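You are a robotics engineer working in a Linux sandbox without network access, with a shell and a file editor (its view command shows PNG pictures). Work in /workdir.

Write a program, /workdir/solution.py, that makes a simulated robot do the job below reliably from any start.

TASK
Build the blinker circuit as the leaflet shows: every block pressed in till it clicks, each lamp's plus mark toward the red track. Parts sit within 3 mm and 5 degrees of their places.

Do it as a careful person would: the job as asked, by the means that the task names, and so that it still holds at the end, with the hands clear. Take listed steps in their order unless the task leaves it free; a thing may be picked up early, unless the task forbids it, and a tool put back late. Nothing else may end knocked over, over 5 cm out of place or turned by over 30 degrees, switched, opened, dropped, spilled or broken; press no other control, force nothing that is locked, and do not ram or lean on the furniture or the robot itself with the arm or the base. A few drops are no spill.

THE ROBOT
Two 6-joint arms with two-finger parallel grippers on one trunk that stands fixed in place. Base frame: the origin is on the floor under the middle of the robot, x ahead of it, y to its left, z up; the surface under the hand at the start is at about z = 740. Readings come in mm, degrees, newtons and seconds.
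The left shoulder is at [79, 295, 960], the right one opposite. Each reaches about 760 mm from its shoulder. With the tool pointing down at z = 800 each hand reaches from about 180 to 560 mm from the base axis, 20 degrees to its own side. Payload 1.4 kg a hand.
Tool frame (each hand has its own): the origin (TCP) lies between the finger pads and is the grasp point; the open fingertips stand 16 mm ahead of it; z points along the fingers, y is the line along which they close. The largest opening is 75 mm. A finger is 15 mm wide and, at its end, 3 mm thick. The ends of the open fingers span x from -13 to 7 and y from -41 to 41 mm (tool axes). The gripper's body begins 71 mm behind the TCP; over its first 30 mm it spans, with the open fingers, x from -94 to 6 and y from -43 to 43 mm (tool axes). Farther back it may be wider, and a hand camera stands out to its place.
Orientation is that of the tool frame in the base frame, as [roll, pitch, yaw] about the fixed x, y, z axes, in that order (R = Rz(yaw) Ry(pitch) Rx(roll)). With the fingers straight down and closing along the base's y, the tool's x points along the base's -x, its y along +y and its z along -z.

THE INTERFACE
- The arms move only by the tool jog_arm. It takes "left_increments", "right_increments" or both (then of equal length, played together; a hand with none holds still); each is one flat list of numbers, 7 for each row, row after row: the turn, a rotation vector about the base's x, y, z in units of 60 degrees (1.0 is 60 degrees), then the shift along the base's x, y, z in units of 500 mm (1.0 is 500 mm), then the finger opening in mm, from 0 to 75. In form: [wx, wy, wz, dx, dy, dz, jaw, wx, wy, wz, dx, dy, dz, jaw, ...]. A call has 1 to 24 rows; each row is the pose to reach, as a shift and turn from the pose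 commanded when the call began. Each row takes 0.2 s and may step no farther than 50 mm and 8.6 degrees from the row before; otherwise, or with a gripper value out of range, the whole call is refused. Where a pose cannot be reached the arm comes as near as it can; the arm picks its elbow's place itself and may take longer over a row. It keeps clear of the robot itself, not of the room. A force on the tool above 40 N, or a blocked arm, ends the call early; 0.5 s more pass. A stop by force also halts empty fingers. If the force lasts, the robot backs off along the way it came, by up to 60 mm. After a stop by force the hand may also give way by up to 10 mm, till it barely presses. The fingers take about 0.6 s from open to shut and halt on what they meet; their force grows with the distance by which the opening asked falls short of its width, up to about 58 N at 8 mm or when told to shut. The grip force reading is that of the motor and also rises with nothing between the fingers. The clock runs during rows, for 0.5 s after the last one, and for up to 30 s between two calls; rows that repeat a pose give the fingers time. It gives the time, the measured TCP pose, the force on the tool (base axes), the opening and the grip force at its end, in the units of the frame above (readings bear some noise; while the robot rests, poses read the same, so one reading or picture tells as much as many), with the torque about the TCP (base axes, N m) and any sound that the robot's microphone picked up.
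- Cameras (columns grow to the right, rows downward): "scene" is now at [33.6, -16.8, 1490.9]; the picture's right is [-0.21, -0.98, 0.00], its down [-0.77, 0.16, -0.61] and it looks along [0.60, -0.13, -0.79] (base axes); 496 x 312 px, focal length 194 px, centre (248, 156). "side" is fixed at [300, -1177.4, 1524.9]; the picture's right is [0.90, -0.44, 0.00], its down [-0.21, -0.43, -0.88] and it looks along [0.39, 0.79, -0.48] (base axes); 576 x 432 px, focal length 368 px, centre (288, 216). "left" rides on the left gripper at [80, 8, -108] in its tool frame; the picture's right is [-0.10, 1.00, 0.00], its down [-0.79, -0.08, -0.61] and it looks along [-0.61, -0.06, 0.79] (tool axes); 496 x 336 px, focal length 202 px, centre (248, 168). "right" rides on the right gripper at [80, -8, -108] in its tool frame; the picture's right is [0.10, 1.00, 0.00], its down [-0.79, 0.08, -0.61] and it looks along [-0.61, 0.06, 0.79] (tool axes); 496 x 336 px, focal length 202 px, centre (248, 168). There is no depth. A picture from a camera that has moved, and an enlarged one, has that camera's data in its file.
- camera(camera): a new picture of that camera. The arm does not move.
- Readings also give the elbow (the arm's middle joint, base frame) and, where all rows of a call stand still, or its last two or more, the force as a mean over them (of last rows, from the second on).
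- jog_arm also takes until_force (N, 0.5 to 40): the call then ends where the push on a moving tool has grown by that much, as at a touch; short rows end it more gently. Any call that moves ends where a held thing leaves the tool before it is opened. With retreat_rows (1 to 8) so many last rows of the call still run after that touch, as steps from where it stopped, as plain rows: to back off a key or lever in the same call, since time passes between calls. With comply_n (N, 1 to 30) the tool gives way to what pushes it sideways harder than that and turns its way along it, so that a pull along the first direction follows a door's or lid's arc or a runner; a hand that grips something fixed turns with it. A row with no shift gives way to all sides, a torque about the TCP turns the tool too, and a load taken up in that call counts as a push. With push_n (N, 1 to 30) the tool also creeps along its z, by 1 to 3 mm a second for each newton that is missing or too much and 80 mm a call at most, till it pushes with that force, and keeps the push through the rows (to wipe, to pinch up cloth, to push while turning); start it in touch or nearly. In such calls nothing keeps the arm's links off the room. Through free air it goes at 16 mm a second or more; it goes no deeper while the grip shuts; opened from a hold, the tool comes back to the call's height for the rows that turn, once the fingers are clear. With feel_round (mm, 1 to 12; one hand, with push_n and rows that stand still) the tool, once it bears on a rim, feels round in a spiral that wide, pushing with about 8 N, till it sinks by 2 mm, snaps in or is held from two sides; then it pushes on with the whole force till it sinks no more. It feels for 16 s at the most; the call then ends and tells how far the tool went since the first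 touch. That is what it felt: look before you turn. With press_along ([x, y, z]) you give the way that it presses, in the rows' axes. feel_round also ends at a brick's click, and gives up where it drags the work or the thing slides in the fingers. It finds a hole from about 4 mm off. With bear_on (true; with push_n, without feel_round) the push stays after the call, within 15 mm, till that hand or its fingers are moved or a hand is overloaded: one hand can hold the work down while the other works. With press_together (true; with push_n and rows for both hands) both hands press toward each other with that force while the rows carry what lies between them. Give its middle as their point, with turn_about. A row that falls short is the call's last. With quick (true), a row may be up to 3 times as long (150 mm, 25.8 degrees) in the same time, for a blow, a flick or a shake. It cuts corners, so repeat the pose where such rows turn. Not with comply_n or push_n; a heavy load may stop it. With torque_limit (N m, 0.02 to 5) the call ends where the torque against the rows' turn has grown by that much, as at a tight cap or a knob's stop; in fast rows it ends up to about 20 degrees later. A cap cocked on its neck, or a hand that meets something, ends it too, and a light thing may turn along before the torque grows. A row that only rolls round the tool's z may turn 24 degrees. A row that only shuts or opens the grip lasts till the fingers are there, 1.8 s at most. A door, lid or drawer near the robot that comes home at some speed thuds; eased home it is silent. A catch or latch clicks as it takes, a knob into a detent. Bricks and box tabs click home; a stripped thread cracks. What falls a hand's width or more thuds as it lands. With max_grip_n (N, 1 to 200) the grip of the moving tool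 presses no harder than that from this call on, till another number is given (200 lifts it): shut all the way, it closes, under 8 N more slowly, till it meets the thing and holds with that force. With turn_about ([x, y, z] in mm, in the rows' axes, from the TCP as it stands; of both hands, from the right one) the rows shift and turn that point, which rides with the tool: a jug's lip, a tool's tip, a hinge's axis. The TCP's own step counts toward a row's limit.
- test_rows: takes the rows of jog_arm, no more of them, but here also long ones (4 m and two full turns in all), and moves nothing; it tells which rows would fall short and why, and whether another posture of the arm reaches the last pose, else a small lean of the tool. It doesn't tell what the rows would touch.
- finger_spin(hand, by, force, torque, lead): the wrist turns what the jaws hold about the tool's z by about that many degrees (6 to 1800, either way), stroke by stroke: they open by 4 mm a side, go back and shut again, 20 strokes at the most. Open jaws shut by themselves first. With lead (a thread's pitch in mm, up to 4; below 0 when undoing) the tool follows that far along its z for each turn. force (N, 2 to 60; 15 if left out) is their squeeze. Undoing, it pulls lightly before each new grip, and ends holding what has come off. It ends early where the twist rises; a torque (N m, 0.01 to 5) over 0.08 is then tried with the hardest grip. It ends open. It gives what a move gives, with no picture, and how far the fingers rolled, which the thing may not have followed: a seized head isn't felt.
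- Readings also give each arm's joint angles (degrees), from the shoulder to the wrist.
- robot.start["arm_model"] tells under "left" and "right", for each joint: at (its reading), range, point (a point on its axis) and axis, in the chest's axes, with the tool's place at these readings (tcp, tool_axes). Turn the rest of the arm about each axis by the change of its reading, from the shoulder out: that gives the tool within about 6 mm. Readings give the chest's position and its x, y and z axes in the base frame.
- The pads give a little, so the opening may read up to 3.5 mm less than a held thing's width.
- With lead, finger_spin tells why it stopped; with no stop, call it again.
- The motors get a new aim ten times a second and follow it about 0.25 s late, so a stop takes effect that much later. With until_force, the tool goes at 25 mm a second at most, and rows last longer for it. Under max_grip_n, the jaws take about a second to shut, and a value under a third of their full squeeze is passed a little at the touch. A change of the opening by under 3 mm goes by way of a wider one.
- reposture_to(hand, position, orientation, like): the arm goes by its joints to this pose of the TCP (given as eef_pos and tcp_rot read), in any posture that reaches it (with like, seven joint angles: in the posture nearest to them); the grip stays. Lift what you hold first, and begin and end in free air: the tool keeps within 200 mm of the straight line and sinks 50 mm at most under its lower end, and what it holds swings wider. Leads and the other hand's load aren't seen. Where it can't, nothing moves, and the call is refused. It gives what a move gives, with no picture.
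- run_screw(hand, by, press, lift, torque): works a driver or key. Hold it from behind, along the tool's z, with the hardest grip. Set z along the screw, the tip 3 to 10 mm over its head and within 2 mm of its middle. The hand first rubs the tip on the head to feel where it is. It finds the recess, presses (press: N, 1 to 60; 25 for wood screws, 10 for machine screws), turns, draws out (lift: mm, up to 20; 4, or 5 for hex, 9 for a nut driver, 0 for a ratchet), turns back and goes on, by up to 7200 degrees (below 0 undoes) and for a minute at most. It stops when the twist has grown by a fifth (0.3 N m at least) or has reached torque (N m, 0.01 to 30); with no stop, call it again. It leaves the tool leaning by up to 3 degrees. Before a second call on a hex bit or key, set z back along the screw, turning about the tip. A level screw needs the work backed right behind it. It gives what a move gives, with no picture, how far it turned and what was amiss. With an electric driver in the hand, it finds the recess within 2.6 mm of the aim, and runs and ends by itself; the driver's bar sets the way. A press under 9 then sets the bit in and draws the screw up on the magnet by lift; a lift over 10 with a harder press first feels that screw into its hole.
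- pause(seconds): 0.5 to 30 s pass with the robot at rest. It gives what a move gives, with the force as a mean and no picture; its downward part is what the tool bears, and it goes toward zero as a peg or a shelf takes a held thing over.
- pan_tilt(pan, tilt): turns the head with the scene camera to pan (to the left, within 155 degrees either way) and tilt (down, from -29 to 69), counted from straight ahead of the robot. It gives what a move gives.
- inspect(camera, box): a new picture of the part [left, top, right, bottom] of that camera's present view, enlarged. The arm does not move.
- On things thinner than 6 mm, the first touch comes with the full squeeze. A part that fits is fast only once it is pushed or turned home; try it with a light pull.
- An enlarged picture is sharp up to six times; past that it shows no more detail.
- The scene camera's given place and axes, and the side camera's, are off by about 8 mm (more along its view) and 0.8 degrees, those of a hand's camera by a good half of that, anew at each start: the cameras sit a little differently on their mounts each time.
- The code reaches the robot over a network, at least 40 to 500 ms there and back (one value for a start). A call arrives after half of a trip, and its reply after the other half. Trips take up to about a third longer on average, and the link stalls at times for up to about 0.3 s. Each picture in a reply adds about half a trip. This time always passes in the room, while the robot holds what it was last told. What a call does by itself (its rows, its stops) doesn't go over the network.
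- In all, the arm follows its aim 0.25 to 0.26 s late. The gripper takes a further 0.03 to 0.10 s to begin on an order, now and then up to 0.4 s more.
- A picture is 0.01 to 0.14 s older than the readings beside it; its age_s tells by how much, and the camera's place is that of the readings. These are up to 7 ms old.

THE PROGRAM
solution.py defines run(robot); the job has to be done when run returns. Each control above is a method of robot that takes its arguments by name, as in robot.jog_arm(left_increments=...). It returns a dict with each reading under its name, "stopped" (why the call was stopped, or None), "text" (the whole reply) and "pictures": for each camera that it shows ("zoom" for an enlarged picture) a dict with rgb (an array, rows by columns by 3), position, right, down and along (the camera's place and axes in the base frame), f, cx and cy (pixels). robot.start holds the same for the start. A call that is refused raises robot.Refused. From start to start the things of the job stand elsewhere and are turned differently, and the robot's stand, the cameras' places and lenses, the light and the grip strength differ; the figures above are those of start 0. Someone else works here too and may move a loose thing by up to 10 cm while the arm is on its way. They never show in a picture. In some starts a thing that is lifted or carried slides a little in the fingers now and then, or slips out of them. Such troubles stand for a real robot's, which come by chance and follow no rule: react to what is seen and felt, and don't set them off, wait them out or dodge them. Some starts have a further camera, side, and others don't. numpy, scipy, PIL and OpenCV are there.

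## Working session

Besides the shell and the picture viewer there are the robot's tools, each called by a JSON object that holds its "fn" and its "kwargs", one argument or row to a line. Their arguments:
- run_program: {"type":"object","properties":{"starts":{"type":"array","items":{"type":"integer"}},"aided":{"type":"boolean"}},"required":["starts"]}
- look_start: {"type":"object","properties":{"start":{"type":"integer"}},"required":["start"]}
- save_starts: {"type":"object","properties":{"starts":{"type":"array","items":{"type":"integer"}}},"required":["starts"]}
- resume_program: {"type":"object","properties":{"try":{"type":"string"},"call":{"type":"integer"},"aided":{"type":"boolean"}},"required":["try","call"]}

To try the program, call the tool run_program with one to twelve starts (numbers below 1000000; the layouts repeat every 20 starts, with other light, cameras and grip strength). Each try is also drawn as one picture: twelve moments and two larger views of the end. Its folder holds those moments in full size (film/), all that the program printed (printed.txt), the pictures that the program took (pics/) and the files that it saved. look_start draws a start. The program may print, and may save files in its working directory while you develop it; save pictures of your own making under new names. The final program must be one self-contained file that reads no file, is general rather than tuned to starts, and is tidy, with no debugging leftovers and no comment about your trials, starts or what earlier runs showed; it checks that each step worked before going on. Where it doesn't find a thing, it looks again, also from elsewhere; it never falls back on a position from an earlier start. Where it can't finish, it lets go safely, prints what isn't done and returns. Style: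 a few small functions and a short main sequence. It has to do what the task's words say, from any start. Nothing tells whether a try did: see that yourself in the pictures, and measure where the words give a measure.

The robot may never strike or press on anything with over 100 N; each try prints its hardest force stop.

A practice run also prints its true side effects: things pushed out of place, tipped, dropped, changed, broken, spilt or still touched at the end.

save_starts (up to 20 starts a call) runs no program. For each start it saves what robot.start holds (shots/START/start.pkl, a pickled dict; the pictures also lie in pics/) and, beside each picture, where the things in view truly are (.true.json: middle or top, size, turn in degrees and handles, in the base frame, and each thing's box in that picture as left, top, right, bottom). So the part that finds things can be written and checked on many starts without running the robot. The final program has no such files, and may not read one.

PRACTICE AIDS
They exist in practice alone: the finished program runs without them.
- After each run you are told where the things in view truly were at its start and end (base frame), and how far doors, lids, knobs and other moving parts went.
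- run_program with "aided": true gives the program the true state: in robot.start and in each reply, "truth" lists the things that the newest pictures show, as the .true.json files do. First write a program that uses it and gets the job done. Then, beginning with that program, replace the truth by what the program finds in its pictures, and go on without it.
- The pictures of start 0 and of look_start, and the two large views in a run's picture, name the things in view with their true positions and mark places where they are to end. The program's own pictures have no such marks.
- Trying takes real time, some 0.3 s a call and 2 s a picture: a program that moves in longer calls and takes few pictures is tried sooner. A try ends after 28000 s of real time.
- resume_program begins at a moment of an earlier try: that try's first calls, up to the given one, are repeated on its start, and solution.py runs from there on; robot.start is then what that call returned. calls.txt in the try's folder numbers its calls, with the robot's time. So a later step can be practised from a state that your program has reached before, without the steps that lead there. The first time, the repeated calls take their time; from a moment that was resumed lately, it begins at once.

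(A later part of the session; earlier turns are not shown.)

```bash
cd /workdir; cat dev/wrap.py dev/extra.py dev/sum.py; cat solution.py; nproc
```

```text
"dev harness: logs every call and traces main's steps into trace.txt"
import sys,pickle,time,traceback,os
sys.path.insert(0,'/workdir/dev')
import numpy as np, cv2, main as M
np.set_printoptions(precision=2,suppress=True,linewidth=220)
class Rec:
    def __init__(s,robot): s.r=robot; s.start=robot.start; s.Refused=robot.Refused; s.log=[('start',{},robot.start)]; s.truth=robot.start.get('truth'); s.t=0
    def __getattr__(s,n):
        def f(**kw):
            r=getattr(s.r,n)(**kw); s.log.append((n,kw,r)); s.t=r.get('t',s.t)
            if r.get('truth'): s.truth=r['truth']
            odd=[l for l in r['text'].split('\n') if not l.startswith(('left_','right_','left j','right j','chest','head','t:','stops so'))] if n not in('camera','inspect') else []
            if odd: T('!!',odd)
            return r
        return f
R=None; F=None; LINES=[]
def T(*a):
    l=f'{len(R.log)-1:3d} {R.t:5.0f} '+' '.join(str(x) for x in a); F.write(l+'\n'); F.flush(); LINES.append(l)
def p6(P): return M.step_between(np.eye(4),P)
def kname(k): return [n for n,v in M.KINDS.items() if v is k][0]
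def draw(view,kind,pose,exp=None,S=1):
    im=view.rgb[...,::-1].astype(np.uint8).copy()
    for P,c in((exp,(255,200,0)),(pose,(255,0,255))):
        if P is None: continue
        eye=M.carry(M.inv(P),view.pose[:3,3]); pts=np.array([e[0] for e in [*M.body_outline(kind,eye),*M.pin_outline(kind,eye)]])
        for u in view.pixels(M.carry(P,pts)): cv2.circle(im,tuple(map(int,np.clip(u*16,-1e5,1e5))),14,c,-1,16,4)
    pins=[(-9.5,0,-13),(9.5,0,-13)] if kind.width<30 else [(9.5,0,-13),(-9.5,9.5,-13),(-9.5,-9.5,-13)]
    for u in view.pixels(M.carry(pose,np.array(pins))): cv2.drawMarker(im,tuple(map(int,np.clip(u+.5,-9999,9999))),(0,255,0),cv2.MARKER_CROSS,5)
    return im
def hook(obj,name,after=None,before=None):
    f=getattr(obj,name,None)
    if f is None: return
    def g(*a,**k):
        b=before(*a,**k) if before else None
        try: r=f(*a,**k)
        except M.Trouble as e:
            if not getattr(e,'seen',0): e.seen=1; T('TROUBLE in',name,':',e)
            raise
        if after: after(r,b,*a,**k)
        return r
    setattr(obj,name,g)
FITS=[]
def install():
    last={}
    hook(M,'fit_panel',lambda r,b,*a,**k:last.update(marks=len(r[2])))
    hook(M.Arm,'sight',lambda r,b,s,v,*a,**k:T(' sight',s.side[0],r,last['marks'],M.step_between(b,v.pose),v.white.round()),lambda s,v,*a,**k:v.pose.copy())
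    hook(M.Arm,'locate',lambda r,b,s,*a:T(' locate',s.side[0],r,last['marks'],p6(s.base)))
    hook(M.Arm,'measure_mount',lambda r,b,s,*a:T(' mount',s.side[0],r,s.mount[:3,3]))
    hook(M,'survey',lambda r,b,arm,pl,bl:T('survey',len(bl),[(kname(x.kind)[:4],*p6(x.pose)[[0,1,5]].round().astype(int).tolist()) for x in bl[b:]]),lambda arm,pl,bl:len(bl))
    hook(M,'plan',lambda r,b,*a:T('PLAN',kname(r[0].kind),r[1].side,'grip',round(np.degrees(np.arctan2(-r[2][0,1],r[2][1,1]))),'to',p6(r[3])[[0,1,5]],r[4:]))
    hook(M,'look_again',lambda r,b,arm,blk,*a:T(' look',r,round(last['share'],2),None if blk.pose is None else M.step_between(b,blk.pose)),lambda arm,blk,*a:blk.pose)
    hook(M,'pick',lambda r,b,arm,blk,grip,*a:T(' picked',arm.gap,M.step_between(M.inv(grip),r)))
    def fb(r,b,view,kind,exp,spread,*a,**k):
        last.update(fit=(view,kind,r[0],exp),share=r[1]); FITS.append((r[0],exp,r[1]))
    hook(M,'fit_block',fb)
    def sh(r,b,arm,kind,held,*a,**k):
        P=arm.tool()@r; f=min(FITS[b:],key=lambda f:M.norm(f[0]-P)); cv2.imwrite(f'held{len(R.log)-1:03d}.png',draw(last['fit'][0],kind,P,FITS[b][1])); T(' held','in_doubt' not in k,round(FITS[b][2],2),round(f[2],2),M.step_between(arm.tool()@held,arm.tool()@r),'at',p6(arm.tool()@r))
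    hook(M,'see_carried',sh,lambda *a,**k:len(FITS)); hook(M,'see_touching',sh,lambda *a,**k:len(FITS))
    hook(M,'line_up',lambda r,b,arm,held,goal,*a:T(' lined',len(R.log)-b,M.landing(arm,held,goal)[1],'h',(arm.tool()@held)[2,3].round(1)),lambda *a:len(R.log))
    hook(M,'enter',lambda r,b,arm,held,goal,*a:T(' enter',r,M.step_between(goal,arm.tool()@held),arm.reply[arm.side+'_contact_force']))
    hook(M,'press',lambda r,b,arm,held,goal,*a:T(' press',r,M.step_between(goal,arm.tool()@held),arm.reply[arm.side+'_contact_force'])); hook(M,'insert'); hook(M,'gather'); hook(M,'install',lambda r,b,*a:T('DONE' if r else 'FAILED',a[2]))
    hook(M.Arm,'jog')
    try:
        import extra; extra.install(M,sys.modules[__name__])
    except ImportError: pass
def run(robot):
    global R,F
    R=Rec(robot); F=open('trace.txt','w'); install()
    import extra; extra.before(R)
    try: M.run(R)
    except Exception: T(traceback.format_exc()[-700:]); print(LINES[-1][-300:])
    finally:
        import extra; extra.save()
        if type(robot).__name__!='Fake': pickle.dump(R.log,open('log.pkl','wb'))
    print('snaps',sum('snap' in str(r.get('heard','')) for n,k,r in R.log),'misses',sum('enter False' in l for l in LINES),'troubles',sum('TROUBLE' in l for l in LINES))
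import pickle, copy, cv2
import numpy as np
VIEWS=[]; ATT=[]
def before(R):
    p=R.start['pictures'].get('scene')
    if p is None or not LEAF: return
    import main as M
    v=M.View(p); u=v.pixels(np.array([[x,y,z] for x,z in((600,745),(760,960)) for y in(-330,260)],float))
    box=np.r_[u.min(0).clip(0),np.minimum(u.max(0),v.rgb.shape[1::-1])].astype(int).tolist()
    try: cv2.imwrite('leaflet.png',R.inspect(camera='scene',box=box)['pictures']['zoom']['rgb'][...,::-1])
    except Exception as e: pass
LEAF=True
def install(M,W):
    def keep(r,b,view,kind,floor,*a,**k):
        if not VIEWS or VIEWS[-1][2] is not view: VIEWS.append(('find',len(W.R.log)-1,view,W.kname(kind),floor))
    W.hook(M,'find_blocks',keep)
    def keep2(r,b,view,kind,exp,spread,tool=None,*a,**k):
        if tool is not None and VIEWS[-1][2] is not view: VIEWS.append(('held',len(W.R.log)-1,view,W.kname(kind),exp,r[0],tool))
    W.hook(M,'fit_block',keep2)
    def lu(r,b,arm,held,goal,*a):
        ATT.append(dict(i=len(W.R.log)-1,side=arm.side,land=arm.tool(r),hover=arm.tool(),held=held,goal=goal,q=r,calls=len(W.R.log)-b))
    W.hook(M,'line_up',lu,lambda *a:len(W.R.log))
    def en(r,b,arm,held,goal,*a): ATT[-1].update(ok=r,end=arm.tool(),qend=arm.q.copy())
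    W.hook(M,'enter',en)
def save(): pickle.dump(VIEWS,open('views.pkl','wb')); pickle.dump(ATT,open('att.pkl','wb'))
import sys,re,glob
for d in sum([sorted(glob.glob(f'runs/{a}*')) for a in sys.argv[1:]],[]):
    print('==',d); line=''
    for l in open(d+'/trace.txt'):
        m=re.match(r' *(\d+) +(\d+) +(\S+) ?(.*)',l)
        if not m: continue
        i,t,w,r=m.groups(); f=r.split()
        if w=='PLAN':
            if line: print(line)
            line=f'{i} {t}s '+re.sub(r' resistor| lamp|to \[.*|grip ','',r)+('' if 'True' in r else 'RELAY ')
        elif w=='look': line+=f'L{f[1]}{"" if f[0]=="True" else "!"} '
        elif w=='held': line+=f'{"c" if f[0]=="True" else "h"}{f[1]}'+('' if f[1]==f[2] else '>'+f[2])+' '
        elif w=='lined': line+=f'n{int(f[0])//2}'
        elif w in('enter',): line+='+ ' if f[0]=='True' else '- '
        elif w=='press': line+='P ' if f[0]=='True' else 'NOPRESS '
        elif w in('TROUBLE','FAILED','Traceback') or w=='!!' and 'snap' not in r: line+=f'[{i} {w} {r[:110]}] '
        elif w=='survey': line+=f'survey{f[0]} '
        elif w=='sight' and f[1]=='False': line+='s! '
    print(line)
import sys; sys.path.insert(0,'/workdir/dev')
from wrap import run
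2
```

```bash
cd /workdir; python3 dev/sum.py 022 021; grep -h " enter " runs/022_start23/trace.txt | cut -c1-130
```

```text
== runs/022_start23
survey6 survey12 
37 48s transistor left 0 L0.79 h0.77 n3- c0.86 n5+ P 
77 106s transistor right 0 L0.69 h0.79 n3+ P 
103 145s capacitor right 0 L0.78 h0.54>0.68 n5+ P 
132 190s capacitor left 180 L0.58 h0.58>0.8 n7- c0.66 n4- c0.5 n2- c0.7 h0.71>0.78 n2+ P 
197 290s yellow left 0 s! L0.56 h0.57>0.74 n2- c0.83 n2+ P 
229 339s yellow right 180 L0.67 h0.74 n3+ P 
255 375s blue right 180 s! L0.75 h0.73 n5+ P 
283 419s blue left 0 L0.78 h0.85 n4- c0.77 n2+ P 
319 471s green left 180 RELAY L0.56 h0.76 n2+ P 
342 502s green right 0 s! L0.8 h0.76 n2+ P 
366 538s red right 90 RELAY L0.33 h0.71 n2- c0.76 n3+ P 
399 586s red left 0 L0.79 h0.78 n7+ P 
433 641s key right 0 RELAY L0.71 h0.62 n2- c0.71 n8+ P 
477 711s key left 180 L0.69 h0.68 n4- c0.58 n1- c0.68 n4+ P 
523 779s link left 180 L0.5 h0.74 n3- c0.83 n12- c0.76 n3- c0.84 h0.74>0.77 n5- c0.62 n4- c0.81 n2- c0.67 h0.72>0.76 n3- c0.78 n1- c0.68 n2- c0.69 h0.65>0.74 n5- c0.7 n12- c0.53 n2- c0.56 h0.46>0.74 n2- c0.75 n3+ P 
== runs/022_start25
survey6 survey12 
37 48s transistor left 0 L0.68 h0.73 n3- c0.77 n2+ P 
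71 96s transistor right 0 L0.59 h0.85 n2+ P 
95 131s capacitor right 0 s! L0.5 h0.65 n3+ P 
120 166s capacitor left 180 L0.41 h0.74 n3- c0.57 n3+ P 
156 220s yellow left 0 s! L0.48 h0.79 n4+ P 
184 263s yellow right 0 L0.41 h0.74 n2- c0.77 n2+ P 
216 306s blue right 180 s! L0.53 h0.85 n4- c0.83 n4+ P 
255 366s blue left 180 s! L0.57 h0.87 n3- c0.7 n2- c0.7 n2- c0.58 h0.88>0.9 n3- c0.71 n3- c0.79 n3- c0.46 h0.82>0.88 n3- c0.62 n2+ P 
351 500s green left 180 RELAY s! L0.41! survey4 
357 508s green left 180 RELAY s! L0.5! survey4 
363 518s green left 180 RELAY s! L0.53! survey4 
369 528s green left 180 RELAY s! L0.37! survey4 
375 538s green left 180 RELAY s! L0.36! survey4 
381 548s green left 180 RELAY s! L0.46! survey4 
387 557s green left 180 RELAY s! L0.5! [390 FAILED green lamp] 
== runs/021_start23
survey6 
== runs/021_start24
survey6 survey12 
37 43s transistor left 0 L0.56 h0.91 n3+ P 
63 76s transistor right 0 L0.62 h0.88 n2+ P 
87 108s capacitor right 0 L0.53 h0.79 n3+ P 
112 140s capacitor left 180 L0.64 h0.82 n4+ P 
140 179s yellow left 0 s! L0.47 h0.75 n3+ P 
166 216s yellow right 0 L0.68 h0.93 n3+ P 
192 249s blue right 180 s! L0.64 h0.98 n3- c0.71 n2- c0.83 n3+ P 
237 308s blue left 180 s! L0.46 h0.83 n2+ P 
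261 339s green left 180 RELAY L0.43 h0.67>0.84 n4- c0.74 n2+ P 
296 384s green right 0 L0.75 h0.89 n5+ P 
326 428s red right 90 RELAY L0.24 h0.8 n2+ P 
349 459s red left 0 L0.76 h0.83 n3+ P 
375 495s key right 0 RELAY L0.61 h0.68>0.84 n3- c0.73 n2- c0.67 n2- c0.56 h0.72 n3- c0.74 n3- c0.72 n3- c0.74 h0.79 n2- c0.73 n5- c0.7 n4- c0.67 h0.7>0.92 n3- c0.54 n3- c0.49 n2- c0.49 h0.7 n4- c0.59 n3- c0.59 n3- c0.64 [561 TROUBLE in insert : the block didn't go into its sockets] 
567 746s key right 0 RELAY L0.35 [574 TROUBLE in pick : the fingers didn't get the block] 
580 761s key right 0 RELAY L0.27! survey1 survey1 survey1 survey1 survey1 survey1 survey1 survey1 survey1 survey1 [623 TROUBLE in gather : the block wasn't found] survey1 survey1 survey1 survey1 survey1 survey1 survey1 survey1 survey1 survey1 [663 TROUBLE in gather : the block wasn't found] survey1 survey2 survey2 survey2 survey2 survey2 survey2 survey2 survey2 survey2 [703 TROUBLE in gather : the block wasn't found] survey2 survey2 survey2 survey2 survey2 survey2 survey2 survey2 survey2 survey2 [743 TROUBLE in gather : the block wasn't found] [743 FAILED key] 
 58    77  enter False [-0.    0.11 10.88 -0.28  0.08 -0.25] [0.4, 0.7, 6.2]
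 72   100  enter True [-0.3  -0.04  6.46 -0.02 -0.14  0.  ] [0.5, -0.6, 1.5]
 98   138  enter True [ 1.11  0.38  4.86 -0.22 -0.11 -0.11] [-0.3, 0.2, 3.1]
127   183  enter True [-0.14  0.69  5.95  0.05 -0.03  0.09] [-2.1, -1.9, 2.4]
161   239  enter False [-0.19  0.27 10.46  0.18 -0.32  0.31] [-5.4, 2.1, 3.2]
173   257  enter False [ 0.24 -0.83  9.12 -0.28 -0.56 -0.2 ] [-3.1, 3.1, 1.6]
181   268  enter False [ 2.53 -1.22 15.28 -0.59 -0.54  0.06] [-4.9, 3.4, 4.7]
192   283  enter True [ 0.71  1.08  6.97  0.14 -0.16  0.  ] [-2.4, 2.2, 2.7]
216   320  enter False [-0.06  0.07 11.24 -0.26 -0.12 -0.35] [-3.2, 2.1, 3.4]
224   332  enter True [-0.22  0.04  7.64 -0.13 -0.27 -0.02] [-0.7, -0.5, 1.7]
250   368  enter True [ 2.01 -0.36  5.67  0.35  0.12  0.07] [0.5, -0.3, 2.3]
278   412  enter True [ 1.    0.23  7.74  0.45 -0.19  0.02] [0.4, -0.6, 2.6]
306   453  enter False [-0.76  1.06 11.19 -0.18  0.17 -0.15] [-3.9, 4.0, 3.3]
314   464  enter True [-1.17 -1.24  5.35 -0.08  0.05 -0.25] [0.6, -0.1, 1.7]
337   496  enter True [ 0.63 -0.86  8.91 -0.45  0.33 -0.09] [0.6, -0.6, 2.9]
361   531  enter True [ 0.05  0.61  6.26  0.13 -0.19  0.05] [0.3, 1.2, 3.4]
384   565  enter False [ 0.8   1.34 12.08  0.51  0.07 -0.03] [2.3, 5.4, 6.9]
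394   580  enter True [ 0.11  0.67  2.96  0.04 -0.08  0.22] [0.8, 2.3, 1.0]
428   634  enter True [-0.01 -0.85  6.38 -0.26 -0.08 -0.27] [-6.3, 3.4, 1.1]
452   671  enter False [-0.59  2.34 14.29  0.26 -0.36  0.04] [-1.1, -1.2, 6.5]
472   704  enter True [-0.9   1.12  5.45  0.07  0.23  0.17] [-4.9, -6.7, 1.2]
500   746  enter False [-0.32  1.6  10.77  0.04 -0.26 -0.04] [-8.3, 2.1, 2.1]
506   754  enter False [ 1.13 -1.5  12.81 -0.25 -0.37 -0.03] [3.8, -1.5, 6.6]
518   772  enter True [-0.44  1.16  6.67  0.26 -0.05 -0.01] [-5.3, 1.2, 1.5]
543   806  enter False [ 0.93  0.6  10.63 -0.07 -0.26  0.21] [-0.9, 0.2, 5.9]
571   856  enter False [ 0.88 -1.45 12.71 -0.38 -0.38  0.05] [-4.2, 3.4, 5.3]
581   871  enter False [ 0.79 -0.55 12.48 -0.45 -0.45  0.01] [-3.9, 2.9, 7.8]
598   897  enter False [ 0.72  0.71 10.95 -0.17  0.06  0.05] [-4.8, 3.5, 5.8]
610   916  enter False [ 2.39 -0.85 14.86 -0.42 -0.87  0.12] [-2.6, 0.9, 11.2]
618   927  enter False [ 1.83 -1.33 13.56 -0.45 -0.56 -0.17] [-1.9, 1.5, 9.7]
631   946  enter False [ 2.74 -0.18 14.87 -0.33 -0.73  0.31] [-3.4, 2.7, 9.8]
637   953  enter False [ 1.02 -1.43 12.96 -0.27 -0.14  0.01] [-0.6, 0.7, 11.4]
645   964  enter False [ 1.72  0.31 12.69 -0.24 -0.38  0.36] [-0.5, -0.4, 10.0]
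662   990  enter False [ 0.26  0.04 11.03 -0.2  -0.19  0.13] [-4.8, 3.3, 7.8]
691  1043  enter False [ 5.56 -2.86 16.33 -0.87 -1.76  0.34] [-3.5, 2.7, 10.3]
699  1054  enter False [ 0.82 -1.42 13.07 -0.23 -0.1   0.05] [0.0, 1.1, 10.4]
710  1069  enter False [ 0.8   0.84 11.07 -0.37 -0.23  0.05] [-4.7, 2.9, 7.4]
720  1084  enter True [-0.12  0.47  5.52 -0.09  0.01  0.1 ] [0.5, 0.8, 2.3]
```

```bash
cd /workdir; grep -h " enter " runs/022_start25/trace.txt runs/021_start24/trace.txt | cut -c1-130; cat dev/t13.py; ls runs/022_start23 | head -20
```

```text
 58    79  enter False [-0.21 -0.18 11.98 -0.15  0.17  0.02] [-1.1, 0.7, 7.5]
 66    90  enter True [ 0.42  0.19  5.74 -0.08 -0.24 -0.  ] [0.7, 0.4, 2.5]
 90   124  enter True [ 0.94  1.36  5.16  0.08 -0.31 -0.03] [-1.0, 0.0, 2.3]
115   160  enter True [-0.59  0.1   5.31 -0.    0.02 -0.04] [-0.3, 0.4, 2.1]
141   198  enter False [-0.77 -1.02 11.25 -0.14 -0.15 -0.06] [1.7, -1.3, 6.3]
151   213  enter True [-0.43 -2.25  6.73 -0.34  0.09 -0.05] [0.6, -0.2, 1.8]
179   256  enter True [ 0.83 -0.16  6.17 -0.37  0.11  0.04] [-0.3, -0.1, 2.7]
203   288  enter False [ 0.19  0.98 11.01 -0.21  0.01  0.22] [0.2, 1.3, 8.7]
211   299  enter True [-0.19  0.09  5.32  0.3   0.21 -0.05] [-0.1, -0.6, 2.5]
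238   340  enter False [ 0.13  0.35 10.58  0.48  0.23  0.03] [-0.7, -0.9, 4.9]
250   359  enter True [ 1.   -0.02  5.77  0.06 -0.29  0.02] [0.1, 1.2, 1.9]
276   395  enter False [ 0.87 -1.36  9.52  0.07 -0.52 -0.02] [-0.2, -0.1, 1.6]
284   406  enter False [ 1.56 -0.85 15.91 -0.21 -0.33  0.06] [3.4, -2.7, 9.5]
292   417  enter False [ 1.63 -0.49  9.17 -0.13 -0.37  0.1 ] [1.1, -0.1, 2.4]
305   435  enter False [ 1.83 -0.38 10.02 -0.35 -0.44 -0.  ] [-2.2, 1.7, 1.8]
315   450  enter False [ 0.67 -1.03 14.81 -0.19 -0.56 -0.12] [2.1, -2.0, 5.9]
325   464  enter False [ 1.66 -0.32  9.4  -0.06 -0.58  0.01] [0.0, -0.6, 2.2]
338   482  enter False [ 0.36 -1.51 11.18  0.21 -0.27 -0.08] [1.5, -1.0, 6.2]
346   492  enter True [ 1.19 -0.37  8.74 -0.03 -0.3  -0.01] [-0.4, 1.4, 2.4]
 58    70  enter True [-0.44 -0.71  5.13 -0.09  0.3   0.01] [-0.3, 1.6, 1.9]
 82   102  enter True [-0.14  0.99  5.15 -0.06 -0.09  0.21] [0.2, -1.1, 2.4]
107   134  enter True [0.12 0.85 5.7  0.23 0.07 0.04] [-0.4, 0.9, 2.8]
135   173  enter True [ 0.06 -0.74  6.96 -0.35  0.3   0.06] [0.2, -0.3, 2.8]
161   210  enter True [-0.16 -0.54  7.41  0.12 -0.12 -0.28] [0.0, -0.7, 2.5]
187   242  enter True [ 0.04  0.16  6.28 -0.11 -0.23  0.07] [-0.5, -0.9, 2.4]
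212   276  enter False [ 0.58  0.59 10.8   0.02 -0.41  0.15] [-0.9, 0.5, 3.7]
221   287  enter False [ 0.96  1.1  14.18  0.13 -0.43  0.17] [0.4, 0.9, 6.6]
232   302  enter True [-0.03  0.89  8.08 -0.02 -0.32  0.07] [-0.9, -0.9, 3.0]
256   332  enter True [ 0.07  0.17  8.07 -0.01 -0.    0.1 ] [0.5, -0.6, 2.9]
282   368  enter False [-0.57 -0.75 11.28 -0.03  0.12 -0.07] [-1.7, 2.3, 9.0]
291   379  enter True [ 0.08  0.01  4.23  0.05  0.09 -0.15] [0.3, 0.7, 2.2]
321   422  enter True [-0.44  0.53  7.49  0.05 -0.13  0.02] [0.0, 0.0, 2.0]
344   453  enter True [ 0.88  0.54  6.91  0.34 -0.43  0.23] [-0.5, 0.7, 2.4]
370   489  enter True [-0.02 -1.12  6.87  0.21 -0.09 -0.43] [-0.5, -1.3, 1.9]
396   527  enter False [ 0.4   0.51 11.88  0.15 -0.22 -0.26] [0.9, 0.1, 5.5]
405   538  enter False [ 0.12  0.37 12.74  0.39 -0.34  0.09] [-3.3, -5.8, 2.9]
414   549  enter False [ 0.62  0.71 12.87  0.32 -0.37  0.08] [-1.7, -1.9, 2.6]
427   564  enter False [ 0.58  0.59 12.89  0.07 -0.2  -0.01] [0.3, 0.2, 6.1]
438   579  enter False [ 1.2   0.53 12.76  0.19 -0.36 -0.02] [0.5, 0.7, 6.1]
449   594  enter False [ 0.36  0.67 12.77  0.34 -0.32 -0.07] [-5.9, -7.7, 3.5]
460   605  enter False [-0.15 -0.04 13.23  0.33 -0.45  0.01] [-5.9, -5.7, 3.5]
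475   627  enter False [ 1.03  0.79 12.92  0.46 -0.31 -0.11] [-4.1, -6.0, 2.8]
488   645  enter False [ 0.37  0.02 12.76  0.41 -0.32 -0.05] [-5.1, -6.1, 3.6]
501   661  enter False [-1.1  -0.11 10.06 -0.03  0.1  -0.02] [-1.9, -1.9, 3.6]
512   676  enter False [-0.59  1.39 12.97  0.42 -0.16  0.15] [-4.1, -4.8, 3.8]
521   686  enter False [ 0.32  0.78 13.38  0.47 -0.19  0.08] [-5.4, -6.8, 5.0]
536   705  enter False [-0.08  0.68 12.34  0.42 -0.09  0.24] [-3.3, -4.1, 2.7]
547   719  enter False [ 0.24  0.85 12.85  0.5  -0.38 -0.13] [-3.0, -4.8, 4.2]
558   734  enter False [ 1.67 -0.16 12.51  0.49 -0.25 -0.03] [0.1, -0.2, 5.5]
import sys,pickle,glob; sys.path.insert(0,'/workdir/dev')
from main import *
import main as M, wrap
np.set_printoptions(precision=1,suppress=True,linewidth=200)
TR={'transistor':[(70,235,0),(-90,-301,90)],'capacitor':[(-90,235,90),(70,-301,90)],'yellow resistor':[(-10,-235,0),(-90,301,90)],'blue resistor':[(-10,301,0),(70,-235,90)],'red lamp':[(-10,-301,0)],'green lamp':[(-10,235,90)],'key':[(-90,-235,90)],'link':[(70,301,90)]}
ims=[]; rng=np.random.default_rng(0)
for d in sum([glob.glob(f'runs/{a}*') for a in sys.argv[1:]],[]):
  for v in pickle.load(open(d+'/views.pkl','rb')):
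    if v[0]!='find' or v[2].f<450: continue
    _,i,view,name,floor=v; view.tone=np.sqrt(view.rgb); kind=KINDS[name]
    c=view.at_height(np.array([[248,168.]]),floor)[0]
    x,y,yaw=min(TR[name],key=lambda p:norm(c[:2]-p[:2])) if floor<-1 else (-92,138,90)
    P=upright(x,y,floor,yaw); sp=spread_of(3,3,1.5,.5,.5,3)
    p,s=fit_block(view,kind,nudged(P,np.r_[rng.uniform(-2,2,2),0,0,0,1]),sp)
    neg=[fit_block(view,kind,nudged(P,np.r_[30*np.cos(a),30*np.sin(a),0,0,0,0]),sp)[1] for a in np.arange(6)]
    print(d[5:],i,name[:6],round(s,2),step_between(P,p),'neg',round(max(neg),2),[step_between(P,q)[:2] for q in find_blocks(view,kind,floor) if norm((q-P)[:3,3])<15])
    u=view.pixels(carry(P,UP*11)).astype(int); im=np.pad(wrap.draw(view,kind,p),((400,400),(400,400),(0,0))); ims.append(im[u[1]+310:u[1]+490,u[0]+320:u[0]+480])
ims=[i for i in ims if i.shape==(180,160,3)]; ims+=[ims[0]*0]*(-len(ims)%9)
cv2.imwrite('pics/m.png',np.vstack([np.hstack(ims[k:k+9]) for k in range(0,len(ims),9)]))
att.pkl
calls.txt
film
film.png
held051.png
held060.png
held091.png
held116.png
held146.png
held163.png
held175.png
held183.png
held187.png
held211.png
held218.png
held243.png
held267.png
held297.png
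held308.png
held332.png
```

```bash
cd /workdir; grep -l "feel_round" runs/*/calls.txt dev/*.py; grep -h "feel_round" runs/*/calls.txt | cut -c1-220 | head -20; ls -la dev/*.py | awk '{print $6,$7,$8,$9}'; head -5 runs/022_start23/calls.txt | cut -c1-200
```

```text
Dec 22 03:10 dev/base.py
Dec 22 03:36 dev/blk.py
Dec 22 04:19 dev/col.py
Dec 22 04:20 dev/col2.py
Dec 22 04:22 dev/col3.py
Dec 22 03:37 dev/core.py
Dec 22 05:26 dev/dry.py
Dec 22 03:37 dev/ex.py
Dec 22 05:53 dev/extra.py
Dec 22 03:08 dev/kin.py
Dec 22 05:55 dev/main.py
Dec 22 04:54 dev/main_v1.py
Dec 22 03:25 dev/pan.py
Dec 22 04:17 dev/reach.py
Dec 22 03:31 dev/rec.py
Dec 22 04:30 dev/replay.py
Dec 22 03:58 dev/stiff.py
Dec 22 05:50 dev/sum.py
Dec 22 04:18 dev/t1.py
Dec 22 05:51 dev/t10.py
Dec 22 05:51 dev/t11.py
Dec 22 05:53 dev/t12.py
Dec 22 05:55 dev/t13.py
Dec 22 04:30 dev/t2.py
Dec 22 04:45 dev/t3.py
Dec 22 04:46 dev/t4.py
Dec 22 04:47 dev/t5.py
Dec 22 05:17 dev/t6.py
Dec 22 05:18 dev/t7.py
Dec 22 05:19 dev/t8.py
Dec 22 05:51 dev/t9.py
Dec 22 05:53 dev/wrap.py
1 0.1 s inspect
2 2.5 s jog_arm
3 4.2 s jog_arm
4 4.3 s camera
5 8.3 s jog_arm
```

```bash
cd /workdir; for d in runs/0*; do echo $d $(wc -l < $d/calls.txt) $(grep -ci "feel\|felt" $d/printed.txt); done; grep -ih "feel\|felt" runs/*/printed.txt | cut -c1-300 | head -20
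```

```text
runs/002_start13
runs/003_start13 9 0
runs/004_start13 15 0
runs/005_start13 212 0
runs/005_start8 212 0
runs/006_start13 70 0
runs/007_start13 70 0
runs/008_start8 49 0
runs/009_start8 135 0
runs/010_start8 165 0
runs/011_start8 160 0
runs/012_start8 158 1
runs/013_start8 167 0
runs/014_start8 207 0
runs/015_start8 157 0
runs/016_start8 60 0
runs/017_start13 171 0
runs/017_start8 238 0
runs/018_start8 213 0
runs/019_start21 506 0
runs/019_start22 164 0
runs/020_start8 187 0
runs/021_start23 33 0
runs/021_start24 744 0
runs/022_start23 726 0
runs/022_start25 391 0
feel 175.4 [465.2, -15.2, 808.6] [-1.14, 0.36, 8.84] ['the left tool went since the first touch: [1.1, 0.4, 0.3]'] ([469.0, -12.0, 795.0], 772.0, -90.0, 6)bash: runs/002_start13/calls.txt: No such file or directory
grep: runs/002_start13/printed.txt: No such file or directory
```

```bash
cd /workdir; for d in 010 011 012 013 014 015; do echo == $d; cut -c1-260 runs/${d}_start8/printed.txt | tail -14; done
```

```text
== 010
down [433.9, 71.3, 791.2] [-9.2, 4.0, 28.9] [-9.11, 4.47, 28.68] [] ([435.0, 74.0, 781.0], [761.0, 801.0])
down [433.5, 71.7, 789.6] [-10.8, 4.0, 30.9] [-10.47, 4.59, 30.58] [] ([435.0, 74.0, 781.0], [761.0, 801.0])
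down [432.9, 72.2, 786.7] [-9.9, 5.6, 32.2] [-10.96, 4.99, 31.76] [] ([435.0, 74.0, 781.0], [761.0, 801.0])
down [432.9, 72.1, 786.4] [-11.7, 4.1, 34.9] [-11.33, 5.19, 33.79] [] ([435.0, 74.0, 781.0], [761.0, 801.0])
up [433.2, 72.1, 787.2] [-8.7, 4.7, 30.8] [-9.86, 4.31, 31.99] [] ([435.0, 74.0, 781.0], [761.0, 801.0])
up [434.5, 71.5, 791.1] [-8.5, 4.3, 30.7] [-9.14, 4.09, 30.63] [] ([435.0, 74.0, 781.0], [761.0, 801.0])
up [434.5, 71.5, 791.6] [-8.1, 2.8, 27.7] [-8.05, 3.31, 27.99] [] ([435.0, 74.0, 781.0], [761.0, 801.0])
up [434.5, 71.2, 791.8] [-6.0, 2.1, 25.2] [-6.63, 2.27, 24.75] [] ([435.0, 74.0, 781.0], [761.0, 801.0])
up [434.6, 71.3, 792.2] [-6.7, 1.9, 22.7] [-6.4, 2.06, 22.69] [] ([435.0, 74.0, 781.0], [761.0, 801.0])
up [434.4, 71.4, 792.7] [-6.1, 2.8, 19.8] [-6.79, 3.04, 19.9] [] ([435.0, 74.0, 781.0], [761.0, 801.0])
up [434.4, 71.5, 793.0] [-6.2, 2.4, 16.9] [-6.25, 2.57, 17.11] [] ([435.0, 74.0, 781.0], [761.0, 801.0])
up [434.6, 71.7, 793.4] [-3.9, 1.7, 13.7] [-4.34, 1.12, 14.6] [] ([435.0, 74.0, 781.0], [761.0, 801.0])
up [434.6, 71.8, 793.8] [-3.5, 0.1, 11.1] [-3.31, 1.13, 11.72] [] ([435.0, 74.0, 781.0], [761.0, 802.0])
up [434.5, 71.7, 794.4] [-1.7, 0.2, 8.1] [-2.71, 0.46, 8.85] [] ([435.0, 74.0, 781.0], [761.0, 802.0])
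== 011
down [433.8, 72.3, 803.0] [1.24, -1.3, 1.12] [] ([435.0, 75.0, 789.0], 769.0)
down [433.5, 72.4, 801.8] [0.31, -0.55, 2.21] [] ([435.0, 75.0, 788.0], 768.0)
down [433.5, 72.3, 798.9] [-0.21, -0.3, 2.63] [] ([434.0, 75.0, 785.0], 765.0)
down [433.6, 72.4, 794.9] [-0.75, -0.28, 3.43] [] ([434.0, 75.0, 781.0], 761.0)
down [433.7, 72.3, 794.7] [-0.56, 0.09, 5.67] [] ([435.0, 75.0, 781.0], 761.0)
down [433.8, 72.4, 794.4] [-1.15, -0.08, 7.74] [] ([435.0, 75.0, 781.0], 761.0)
down [433.7, 72.1, 794.3] [-2.32, 0.32, 9.66] [] ([435.0, 75.0, 781.0], 761.0)
down [433.6, 71.9, 794.0] [-2.98, 0.46, 11.32] [] ([435.0, 75.0, 781.0], 761.0)
down [433.7, 71.8, 793.8] [-1.83, -0.07, 14.06] [] ([435.0, 75.0, 781.0], 761.0)
down [433.9, 71.8, 793.4] [-2.6, 0.02, 15.72] [] ([435.0, 75.0, 781.0], 761.0)
down [433.9, 71.7, 793.1] [-3.44, 0.79, 17.43] [] ([435.0, 75.0, 781.0], 761.0)
down [433.9, 71.7, 792.9] [-4.02, 1.17, 19.3] [] ([435.0, 74.0, 781.0], 761.0)
down [433.8, 71.6, 792.6] [-4.76, 1.34, 20.49] [] ([435.0, 74.0, 781.0], 761.0)
down [433.9, 71.5, 792.3] [-5.65, 1.92, 22.69] [] ([435.0, 74.0, 781.0], 761.0)
== 012
down 178.2 [466.3, -16.0, 808.0] [-0.26, 0.13, 13.6] [] ([470.0, -13.0, 795.0], 772.0, -90.0, 7)
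down 179.6 [466.9, -16.6, 807.6] [-1.12, 0.73, 14.77] [] ([471.0, -14.0, 795.0], 772.0, -90.0, 7)
down 181.0 [467.7, -17.5, 807.2] [-1.82, 1.41, 16.55] [] ([472.0, -14.0, 795.0], 772.0, -90.0, 7)
down 182.4 [468.5, -18.4, 806.9] [-2.92, 2.61, 18.08] [] ([473.0, -15.0, 795.0], 772.0, -90.0, 8)
down 183.8 [470.0, -19.2, 806.6] [-4.11, 3.37, 19.96] [] ([474.0, -16.0, 795.0], 772.0, -90.0, 8)
up 185.2 [471.2, -19.5, 807.6] [-2.39, 2.07, 15.71] [] ([475.0, -17.0, 795.0], 772.0, -90.0, 8)
up 186.6 [471.5, -19.7, 808.4] [-0.99, 0.98, 11.52] [] ([476.0, -17.0, 795.0], 772.0, -90.0, 8)
up 188.0 [471.1, -19.9, 809.3] [0.67, -0.36, 8.66] [] ([476.0, -17.0, 795.0], 772.0, -90.0, 8)
up 189.4 [470.7, -19.0, 809.8] [1.82, -0.86, 5.27] [] ([475.0, -17.0, 795.0], 772.0, -90.0, 8)
up 190.8 [466.5, -15.9, 810.4] [1.57, -0.98, 1.48] [] ([471.0, -14.0, 795.0], 772.0, -90.0, 7)
up 192.2 [459.5, -10.5, 810.4] [2.01, -1.34, -0.49] [] ([464.0, -8.0, 794.0], 772.0, -89.0, 5)
up 193.7 [443.0, 2.2, 810.7] [0.71, -0.43, -1.71] [] ([445.0, 7.0, 794.0], 774.0, -89.0, 1)
up 195.1 [436.6, 7.2, 815.5] [0.14, -0.05, -3.0] [] ([439.0, 12.0, 799.0], 778.0, -89.0, 3)
up 196.5 [437.2, 6.9, 828.9] [0.37, 0.36, -2.75] [] ([439.0, 12.0, 813.0], 791.0, -89.0, 3)
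== 013
right_joint angles: [-25.1, 5.8, 0.0, 100.8, 74.1, 90.2, -24.4]
right_elbow: [103.2, -320.3, 1226.6]
chest position: [0.1, -0.0, 960.0]
chest axes: [[1.0, 0.0, 0.0], [0.0, 1.0, 0.0], [0.0, 0.0, 1.0]]
head pan, tilt: [-5.0, 60.2]
Traceback (most recent call last):
  File "solution.py", line 13, in run
    print([t['centre'] for t in r['truth'] if 'blue' in t['name']])
                                ~^^^^^^^^^
KeyError: 'truth'
== 014
1.5 1 u [0.16 0.84 0.4  0.59 0.77 0.59] sd [0.11 0.25 0.44 0.26 0.08 0.15] relax [-0.06  0.01  0.01  0.   -0.07  0.02] j2 [ 0.02  0.98  0.01 -0.01  0.01  0.01] [0.01 0.23 0.03 0.02 0.01 0.01]
1.5 4 u [0.25 0.97 0.71 0.62 0.72 0.48] sd [0.07 0.13 0.2  0.18 0.17 0.19] relax [-0.08  0.07 -0.04  0.09 -0.06 -0.06] j2 [ 0.01  0.95  0.06 -0.07 -0.01  0.02] [0.03 0.12 0.04 0.02 0.01 0.  ]
0.6 1 u [0.37 1.03 0.56 0.71 0.82 0.61] sd [0.12 0.16 0.2  0.19 0.06 0.14] relax [-0.08  0.07 -0.01  0.03 -0.04 -0.03] j2 [ 0.03  0.95  0.03 -0.05  0.02  0.02] [0.05 0.07 0.04 0.04 0.07 0.05]
0.6 4 u [0.4  1.03 0.59 0.71 0.78 0.54] sd [0.08 0.08 0.18 0.1  0.08 0.17] relax [-0.08  0.11  0.    0.01 -0.07 -0.05] j2 [ 0.    1.    0.01 -0.    0.   -0.  ] [0.02 0.15 0.01 0.01 0.02 0.01]
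3 8 u [0.32 1.02 0.64 0.56 0.71 0.53] sd [0.08 0.14 0.2  0.21 0.08 0.17] relax [-0.11  0.05  0.02 -0.03 -0.04 -0.05] j2 [ 0.02  1.14 -0.   -0.    0.01  0.02] [0.02 0.07 0.01 0.01 0.01 0.03]
== 015
  File "<frozen runpy>", line 203, in _run_module_as_main
  File "<frozen runpy>", line 88, in _run_code
  File "solution.py", line 40, in run
    path(a,[a.aim+(aim-a.aim)*k/4 for k in range(1,5)]+[aim]*2); say(F)
                                                                 ~~~^^^
  File "solution.py", line 15, in say
    r=a.reply;t=T(); print(tag,a.chain(a.q)[0][:3,3],r.get('left_mean force'),[l for l in r['text'].split('\n') if not l.startswith(('left','right','chest','head','t:'))],t['centre'],t['foot_top_z'][0],t['yaw'],t['tilt'])
                ~^^
  File "solution.py", line 13, in T
    def T(): return [t for t in a.reply['truth'] if t['name'].startswith('blue r') and abs(t['centre'][1]-35)<100][0]
                    ~~~~~~~~~~~~~~~~~~~~~~~~~~~~~~~~~~~~~~~~~~~~~~~~~~~~~~~~~~~~~~~~~~~~~~~~~~~~~~~~~~~~~~~~~~~~~~^^^
IndexError: list index out of range
```

```bash
cd /workdir; for r in 022_start23 022_start25 021_start24; do echo == $r; grep -E "PLAN|held|lined|enter|press|sight" runs/$r/trace.txt | awk '/held False/{f=1} /enter False/{ if(f){print; getline; print; getline; print}; f=0} /PLAN/{print $3,$4,$5,$6,$7,$8}' | cut -c1-105 | grep -v "^PLAN.*xx" | head -48; done
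```

```text
== 022_start23
PLAN transistor left grip 0 to
 58    77  enter False [-0.    0.11 10.88 -0.28  0.08 -0.25] [0.4, 0.7, 6.2]
 59    77  sight l True 174 [-0.09  0.05  0.86 -0.06 -0.03 -0.06] [234. 235. 227.]
 60    77  held True 0.86 0.86 [-1.42  0.14  0.96  0.15  1.77  0.32] at [-51.41  94.55  12.59  -0.17   1.
PLAN transistor right grip 0 to
PLAN capacitor right grip 0 to
PLAN capacitor left grip 180 to
161   239  enter False [-0.19  0.27 10.46  0.18 -0.32  0.31] [-5.4, 2.1, 3.2]
162   239  sight l True 170 [ 0.09 -0.28  0.78  0.01 -0.05 -0.01] [199. 200. 193.]
163   239  held True 0.66 0.66 [ 0.52  1.39  1.66 -0.24 -0.48  0.62] at [-19.82  49.35  12.91  -0.88  -0.
PLAN yellow resistor left grip 0
216   320  enter False [-0.06  0.07 11.24 -0.26 -0.12 -0.35] [-3.2, 2.1, 3.4]
217   320  sight l True 116 [-0.2  -0.12  0.49 -0.03  0.   -0.01] [213. 213. 205.]
218   320  held True 0.83 0.83 [-1.81  0.13  1.29 -0.42  2.15 -0.19] at [ 5.73 94.82 12.89 -0.71  2.02 -0
PLAN yellow resistor right grip 180
PLAN blue resistor right grip 180
PLAN blue resistor left grip 0
306   453  enter False [-0.76  1.06 11.19 -0.18  0.17 -0.15] [-3.9, 4.0, 3.3]
307   453  sight l True 102 [-0.3  -0.48  0.72  0.01 -0.02 -0.04] [209. 211. 203.]
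308   453  held True 0.77 0.77 [-1.87 -0.18  1.29 -0.62  2.2  -0.4 ] at [36.99 10.38 12.93 -0.75  2.32 -0
PLAN green lamp left grip 180
PLAN green lamp right grip 0
PLAN red lamp right grip 90
384   565  enter False [ 0.8   1.34 12.08  0.51  0.07 -0.03] [2.3, 5.4, 6.9]
385   565  sight r True 119 [ 0.25 -0.03  0.26 -0.04 -0.   -0.  ] [193. 196. 188.]
386   565  held True 0.76 0.76 [-1.    0.4   0.68  0.65  1.21  0.39] at [-92.23 139.74  12.9   -0.13   1.
PLAN red lamp left grip 0
PLAN key right grip 0 to
452   671  enter False [-0.59  2.34 14.29  0.26 -0.36  0.04] [-1.1, -1.2, 6.5]
453   671  sight r True 30 [ 0.87 -0.13  0.05 -0.02 -0.04  0.05] [173. 177. 172.]
454   671  held True 0.71 0.71 [-0.09  1.31 -0.98  0.29 -0.18  0.35] at [-92.16 140.45  13.05  -0.02  -0.
PLAN key left grip 180 to
500   746  enter False [-0.32  1.6  10.77  0.04 -0.26 -0.04] [-8.3, 2.1, 2.1]
501   746  sight l True 70 [-0.01 -0.21  0.4  -0.02  0.08 -0.02] [194. 196. 189.]
502   746  held True 0.58 0.58 [-0.24  2.45  1.7   2.78 -0.12 -0.41] at [ 90.67 141.42  13.01   1.85  -2.
PLAN link left grip 180 to
543   806  enter False [ 0.93  0.6  10.63 -0.07 -0.26  0.21] [-0.9, 0.2, 5.9]
544   806  sight l True 74 [-0.42 -0.01  0.56 -0.05  0.03 -0.1 ] [201. 204. 198.]
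545   806  held True 0.83 0.83 [ 1.18  2.44  1.78  2.43 -0.84  1.79] at [-91.1  140.74  13.07   0.8   -2.
598   897  enter False [ 0.72  0.71 10.95 -0.17  0.06  0.05] [-4.8, 3.5, 5.8]
599   897  sight l True 72 [-0.1  -0.02  0.36 -0.02 -0.03 -0.11] [237. 239. 233.]
600   897  held True 0.62 0.62 [-0.56  2.39  1.71  2.41  0.05 -0.36] at [-92.56 140.64  13.06   1.63  -1.
631   946  enter False [ 2.74 -0.18 14.87 -0.33 -0.73  0.31] [-3.4, 2.7, 9.8]
632   946  sight l True 85 [-0.31  0.03  0.66 -0.07 -0.07 -0.16] [222. 225. 218.]
633   946  held True 0.78 0.78 [-0.27 -1.53 -2.9   3.03  0.01  0.2 ] at [-90.48 135.78  12.94   1.33  -2.
662   990  enter False [ 0.26  0.04 11.03 -0.2  -0.19  0.13] [-4.8, 3.3, 7.8]
663   990  sight l True 76 [ 0.57 -0.02  0.43 -0.01 -0.05 -0.  ] [198. 200. 194.]
664   990  held True 0.7 0.7 [ 0.08  4.42  5.87 -1.94 -0.74  0.44] at [-91.99 140.95  12.76  -2.39   1.3 
== 022_start25
PLAN transistor left grip 0 to
 58    79  enter False [-0.21 -0.18 11.98 -0.15  0.17  0.02] [-1.1, 0.7, 7.5]
 59    79  sight l True 153 [-0.05  0.07  0.   -0.    0.01  0.02] [198. 201. 197.]
 60    79  held True 0.77 0.77 [-1.12  0.34  0.74  0.39  1.29  0.46] at [-51.6   95.31  12.76   0.21   1.
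PLAN transistor right grip 0 to
PLAN capacitor right grip 0 to
PLAN capacitor left grip 180 to
141   198  enter False [-0.77 -1.02 11.25 -0.14 -0.15 -0.06] [1.7, -1.3, 6.3]
142   198  sight l True 160 [ 0.28  0.11  0.14  0.   -0.01  0.03] [202. 206. 202.]
143   198  held True 0.57 0.57 [ 0.16  1.3   1.74 -1.1  -0.13 -0.18] at [-19.54  49.01  12.97  -1.13   0.
PLAN yellow resistor left grip 0
PLAN yellow resistor right grip 0
203   288  enter False [ 0.19  0.98 11.01 -0.21  0.01  0.22] [0.2, 1.3, 8.7]
204   288  sight r True 75 [ 0.36 -0.4  -0.02 -0.03 -0.01 -0.04] [211. 211. 206.]
205   288  held True 0.77 0.77 [-2.18  0.06  1.42 -0.02  2.45 -0.24] at [   6.   -134.59   12.79   -0.29 
PLAN blue resistor right grip 180
238   340  enter False [ 0.13  0.35 10.58  0.48  0.23  0.03] [-0.7, -0.9, 4.9]
239   340  sight r True 86 [ 0.09 -0.06  0.33  0.02 -0.01 -0.02] [221. 222. 216.]
240   340  held True 0.83 0.83 [-1.17 -0.22  1.75 -0.18 -1.41 -0.18] at [ 38.84 -50.05  13.04  -1.93  -0.
PLAN blue resistor left grip 180
276   395  enter False [ 0.87 -1.36  9.52  0.07 -0.52 -0.02] [-0.2, -0.1, 1.6]
277   395  sight l True 71 [ 0.74  0.81 -0.11  0.04 -0.03  0.03] [211. 215. 211.]
278   395  held True 0.7 0.7 [-3.47  0.59  3.96 -0.53 -1.93 -0.8 ] at [ 37.96  10.09  13.12  -3.8    0.75
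305   435  enter False [ 1.83 -0.38 10.02 -0.35 -0.44 -0.  ] [-2.2, 1.7, 1.8]
306   435  sight l True 64 [ 0.29  0.04  0.1  -0.01  0.01  0.03] [204. 207. 203.]
307   435  held True 0.71 0.71 [-2.86  0.25  3.12 -0.79 -1.14 -0.87] at [ 38.88   9.8   12.94  -2.47   1.
338   482  enter False [ 0.36 -1.51 11.18  0.21 -0.27 -0.08] [1.5, -1.0, 6.2]
339   482  sight l True 69 [ 0.59  0.31  0.1   0.03 -0.03  0.04] [201. 204. 199.]
340   482  held True 0.62 0.62 [-1.55 -0.    1.76 -0.38 -0.52 -1.23] at [ 39.21   8.97  13.02  -1.24   0.
PLAN green lamp left grip 180
PLAN green lamp left grip 180
PLAN green lamp left grip 180
PLAN green lamp left grip 180
PLAN green lamp left grip 180
PLAN green lamp left grip 180
PLAN green lamp left grip 180
== 021_start24
PLAN transistor left grip 0 to
PLAN transistor right grip 0 to
PLAN capacitor right grip 0 to
PLAN capacitor left grip 180 to
PLAN yellow resistor left grip 0
PLAN yellow resistor right grip 0
PLAN blue resistor right grip 180
212   276  enter False [ 0.58  0.59 10.8   0.02 -0.41  0.15] [-0.9, 0.5, 3.7]
213   276  sight r True 127 [-0.12 -0.08 -0.09 -0.01 -0.    0.03] [219. 216. 205.]
214   276  held True 0.71 0.71 [-1.67 -0.28  1.93  0.56 -0.82  0.07] at [  38.74  -49.95   12.92    1.88 
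PLAN blue resistor left grip 180
PLAN green lamp left grip 180
282   368  enter False [-0.57 -0.75 11.28 -0.03  0.12 -0.07] [-1.7, 2.3, 9.0]
283   368  sight l True 95 [ 0.11  0.39  0.21 -0.02 -0.05  0.09] [191. 189. 181.]
284   368  held True 0.74 0.74 [ 0.04  1.51  1.44  0.37 -0.49  0.06] at [-91.95 139.58  12.93  -0.09  -0.
PLAN green lamp right grip 0
PLAN red lamp right grip 90
PLAN red lamp left grip 0
PLAN key right grip 0 to
396   527  enter False [ 0.4   0.51 11.88  0.15 -0.22 -0.26] [0.9, 0.1, 5.5]
397   527  sight r True 38 [-0.21  0.04  0.05 -0.02 -0.02 -0.02] [182. 182. 173.]
398   527  held True 0.73 0.73 [-0.5  -1.26  1.3   1.67  1.87  1.4 ] at [-92.35 137.15  13.03   2.64  -0.
427   564  enter False [ 0.58  0.59 12.89  0.07 -0.2  -0.01] [0.3, 0.2, 6.1]
428   564  sight r True 34 [-0.3   0.32  0.22 -0.01 -0.01 -0.01] [196. 195. 189.]
429   564  held True 0.74 0.74 [-0.5   0.53 -0.3   0.18  1.14  0.31] at [-92.03 139.18  13.     0.85   0.
460   605  enter False [-0.15 -0.04 13.23  0.33 -0.45  0.01] [-5.9, -5.7, 3.5]
461   605  sight r True 37 [ 0.28 -0.02  0.03 -0.   -0.02  0.01] [196. 195. 186.]
462   605  held True 0.73 0.73 [-0.45  0.74 -0.34  0.4   0.9   0.29] at [-92.64 138.45  13.05   0.85  -0.
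501   661  enter False [-1.1  -0.11 10.06 -0.03  0.1  -0.02] [-1.9, -1.9, 3.6]
502   661  sight r True 43 [ 0.01  0.03  0.02 -0.   -0.01  0.  ] [163. 162. 154.]
503   661  held True 0.54 0.54 [ 0.08 -7.87  3.1   0.59  1.51  0.98] at [-93.   129.31  12.97   1.66   0.
536   705  enter False [-0.08  0.68 12.34  0.42 -0.09  0.24] [-3.3, -4.1, 2.7]
537   705  sight r True 39 [ 0.22 -0.07 -0.03 -0.   -0.02  0.01] [200. 199. 189.]
538   705  held True 0.59 0.59 [ 0.19 -1.06  0.59  0.55  0.12 -0.55] at [-91.78 137.02  13.01   0.69  -0.
PLAN key right grip 0 to
PLAN key right grip 0 to
```

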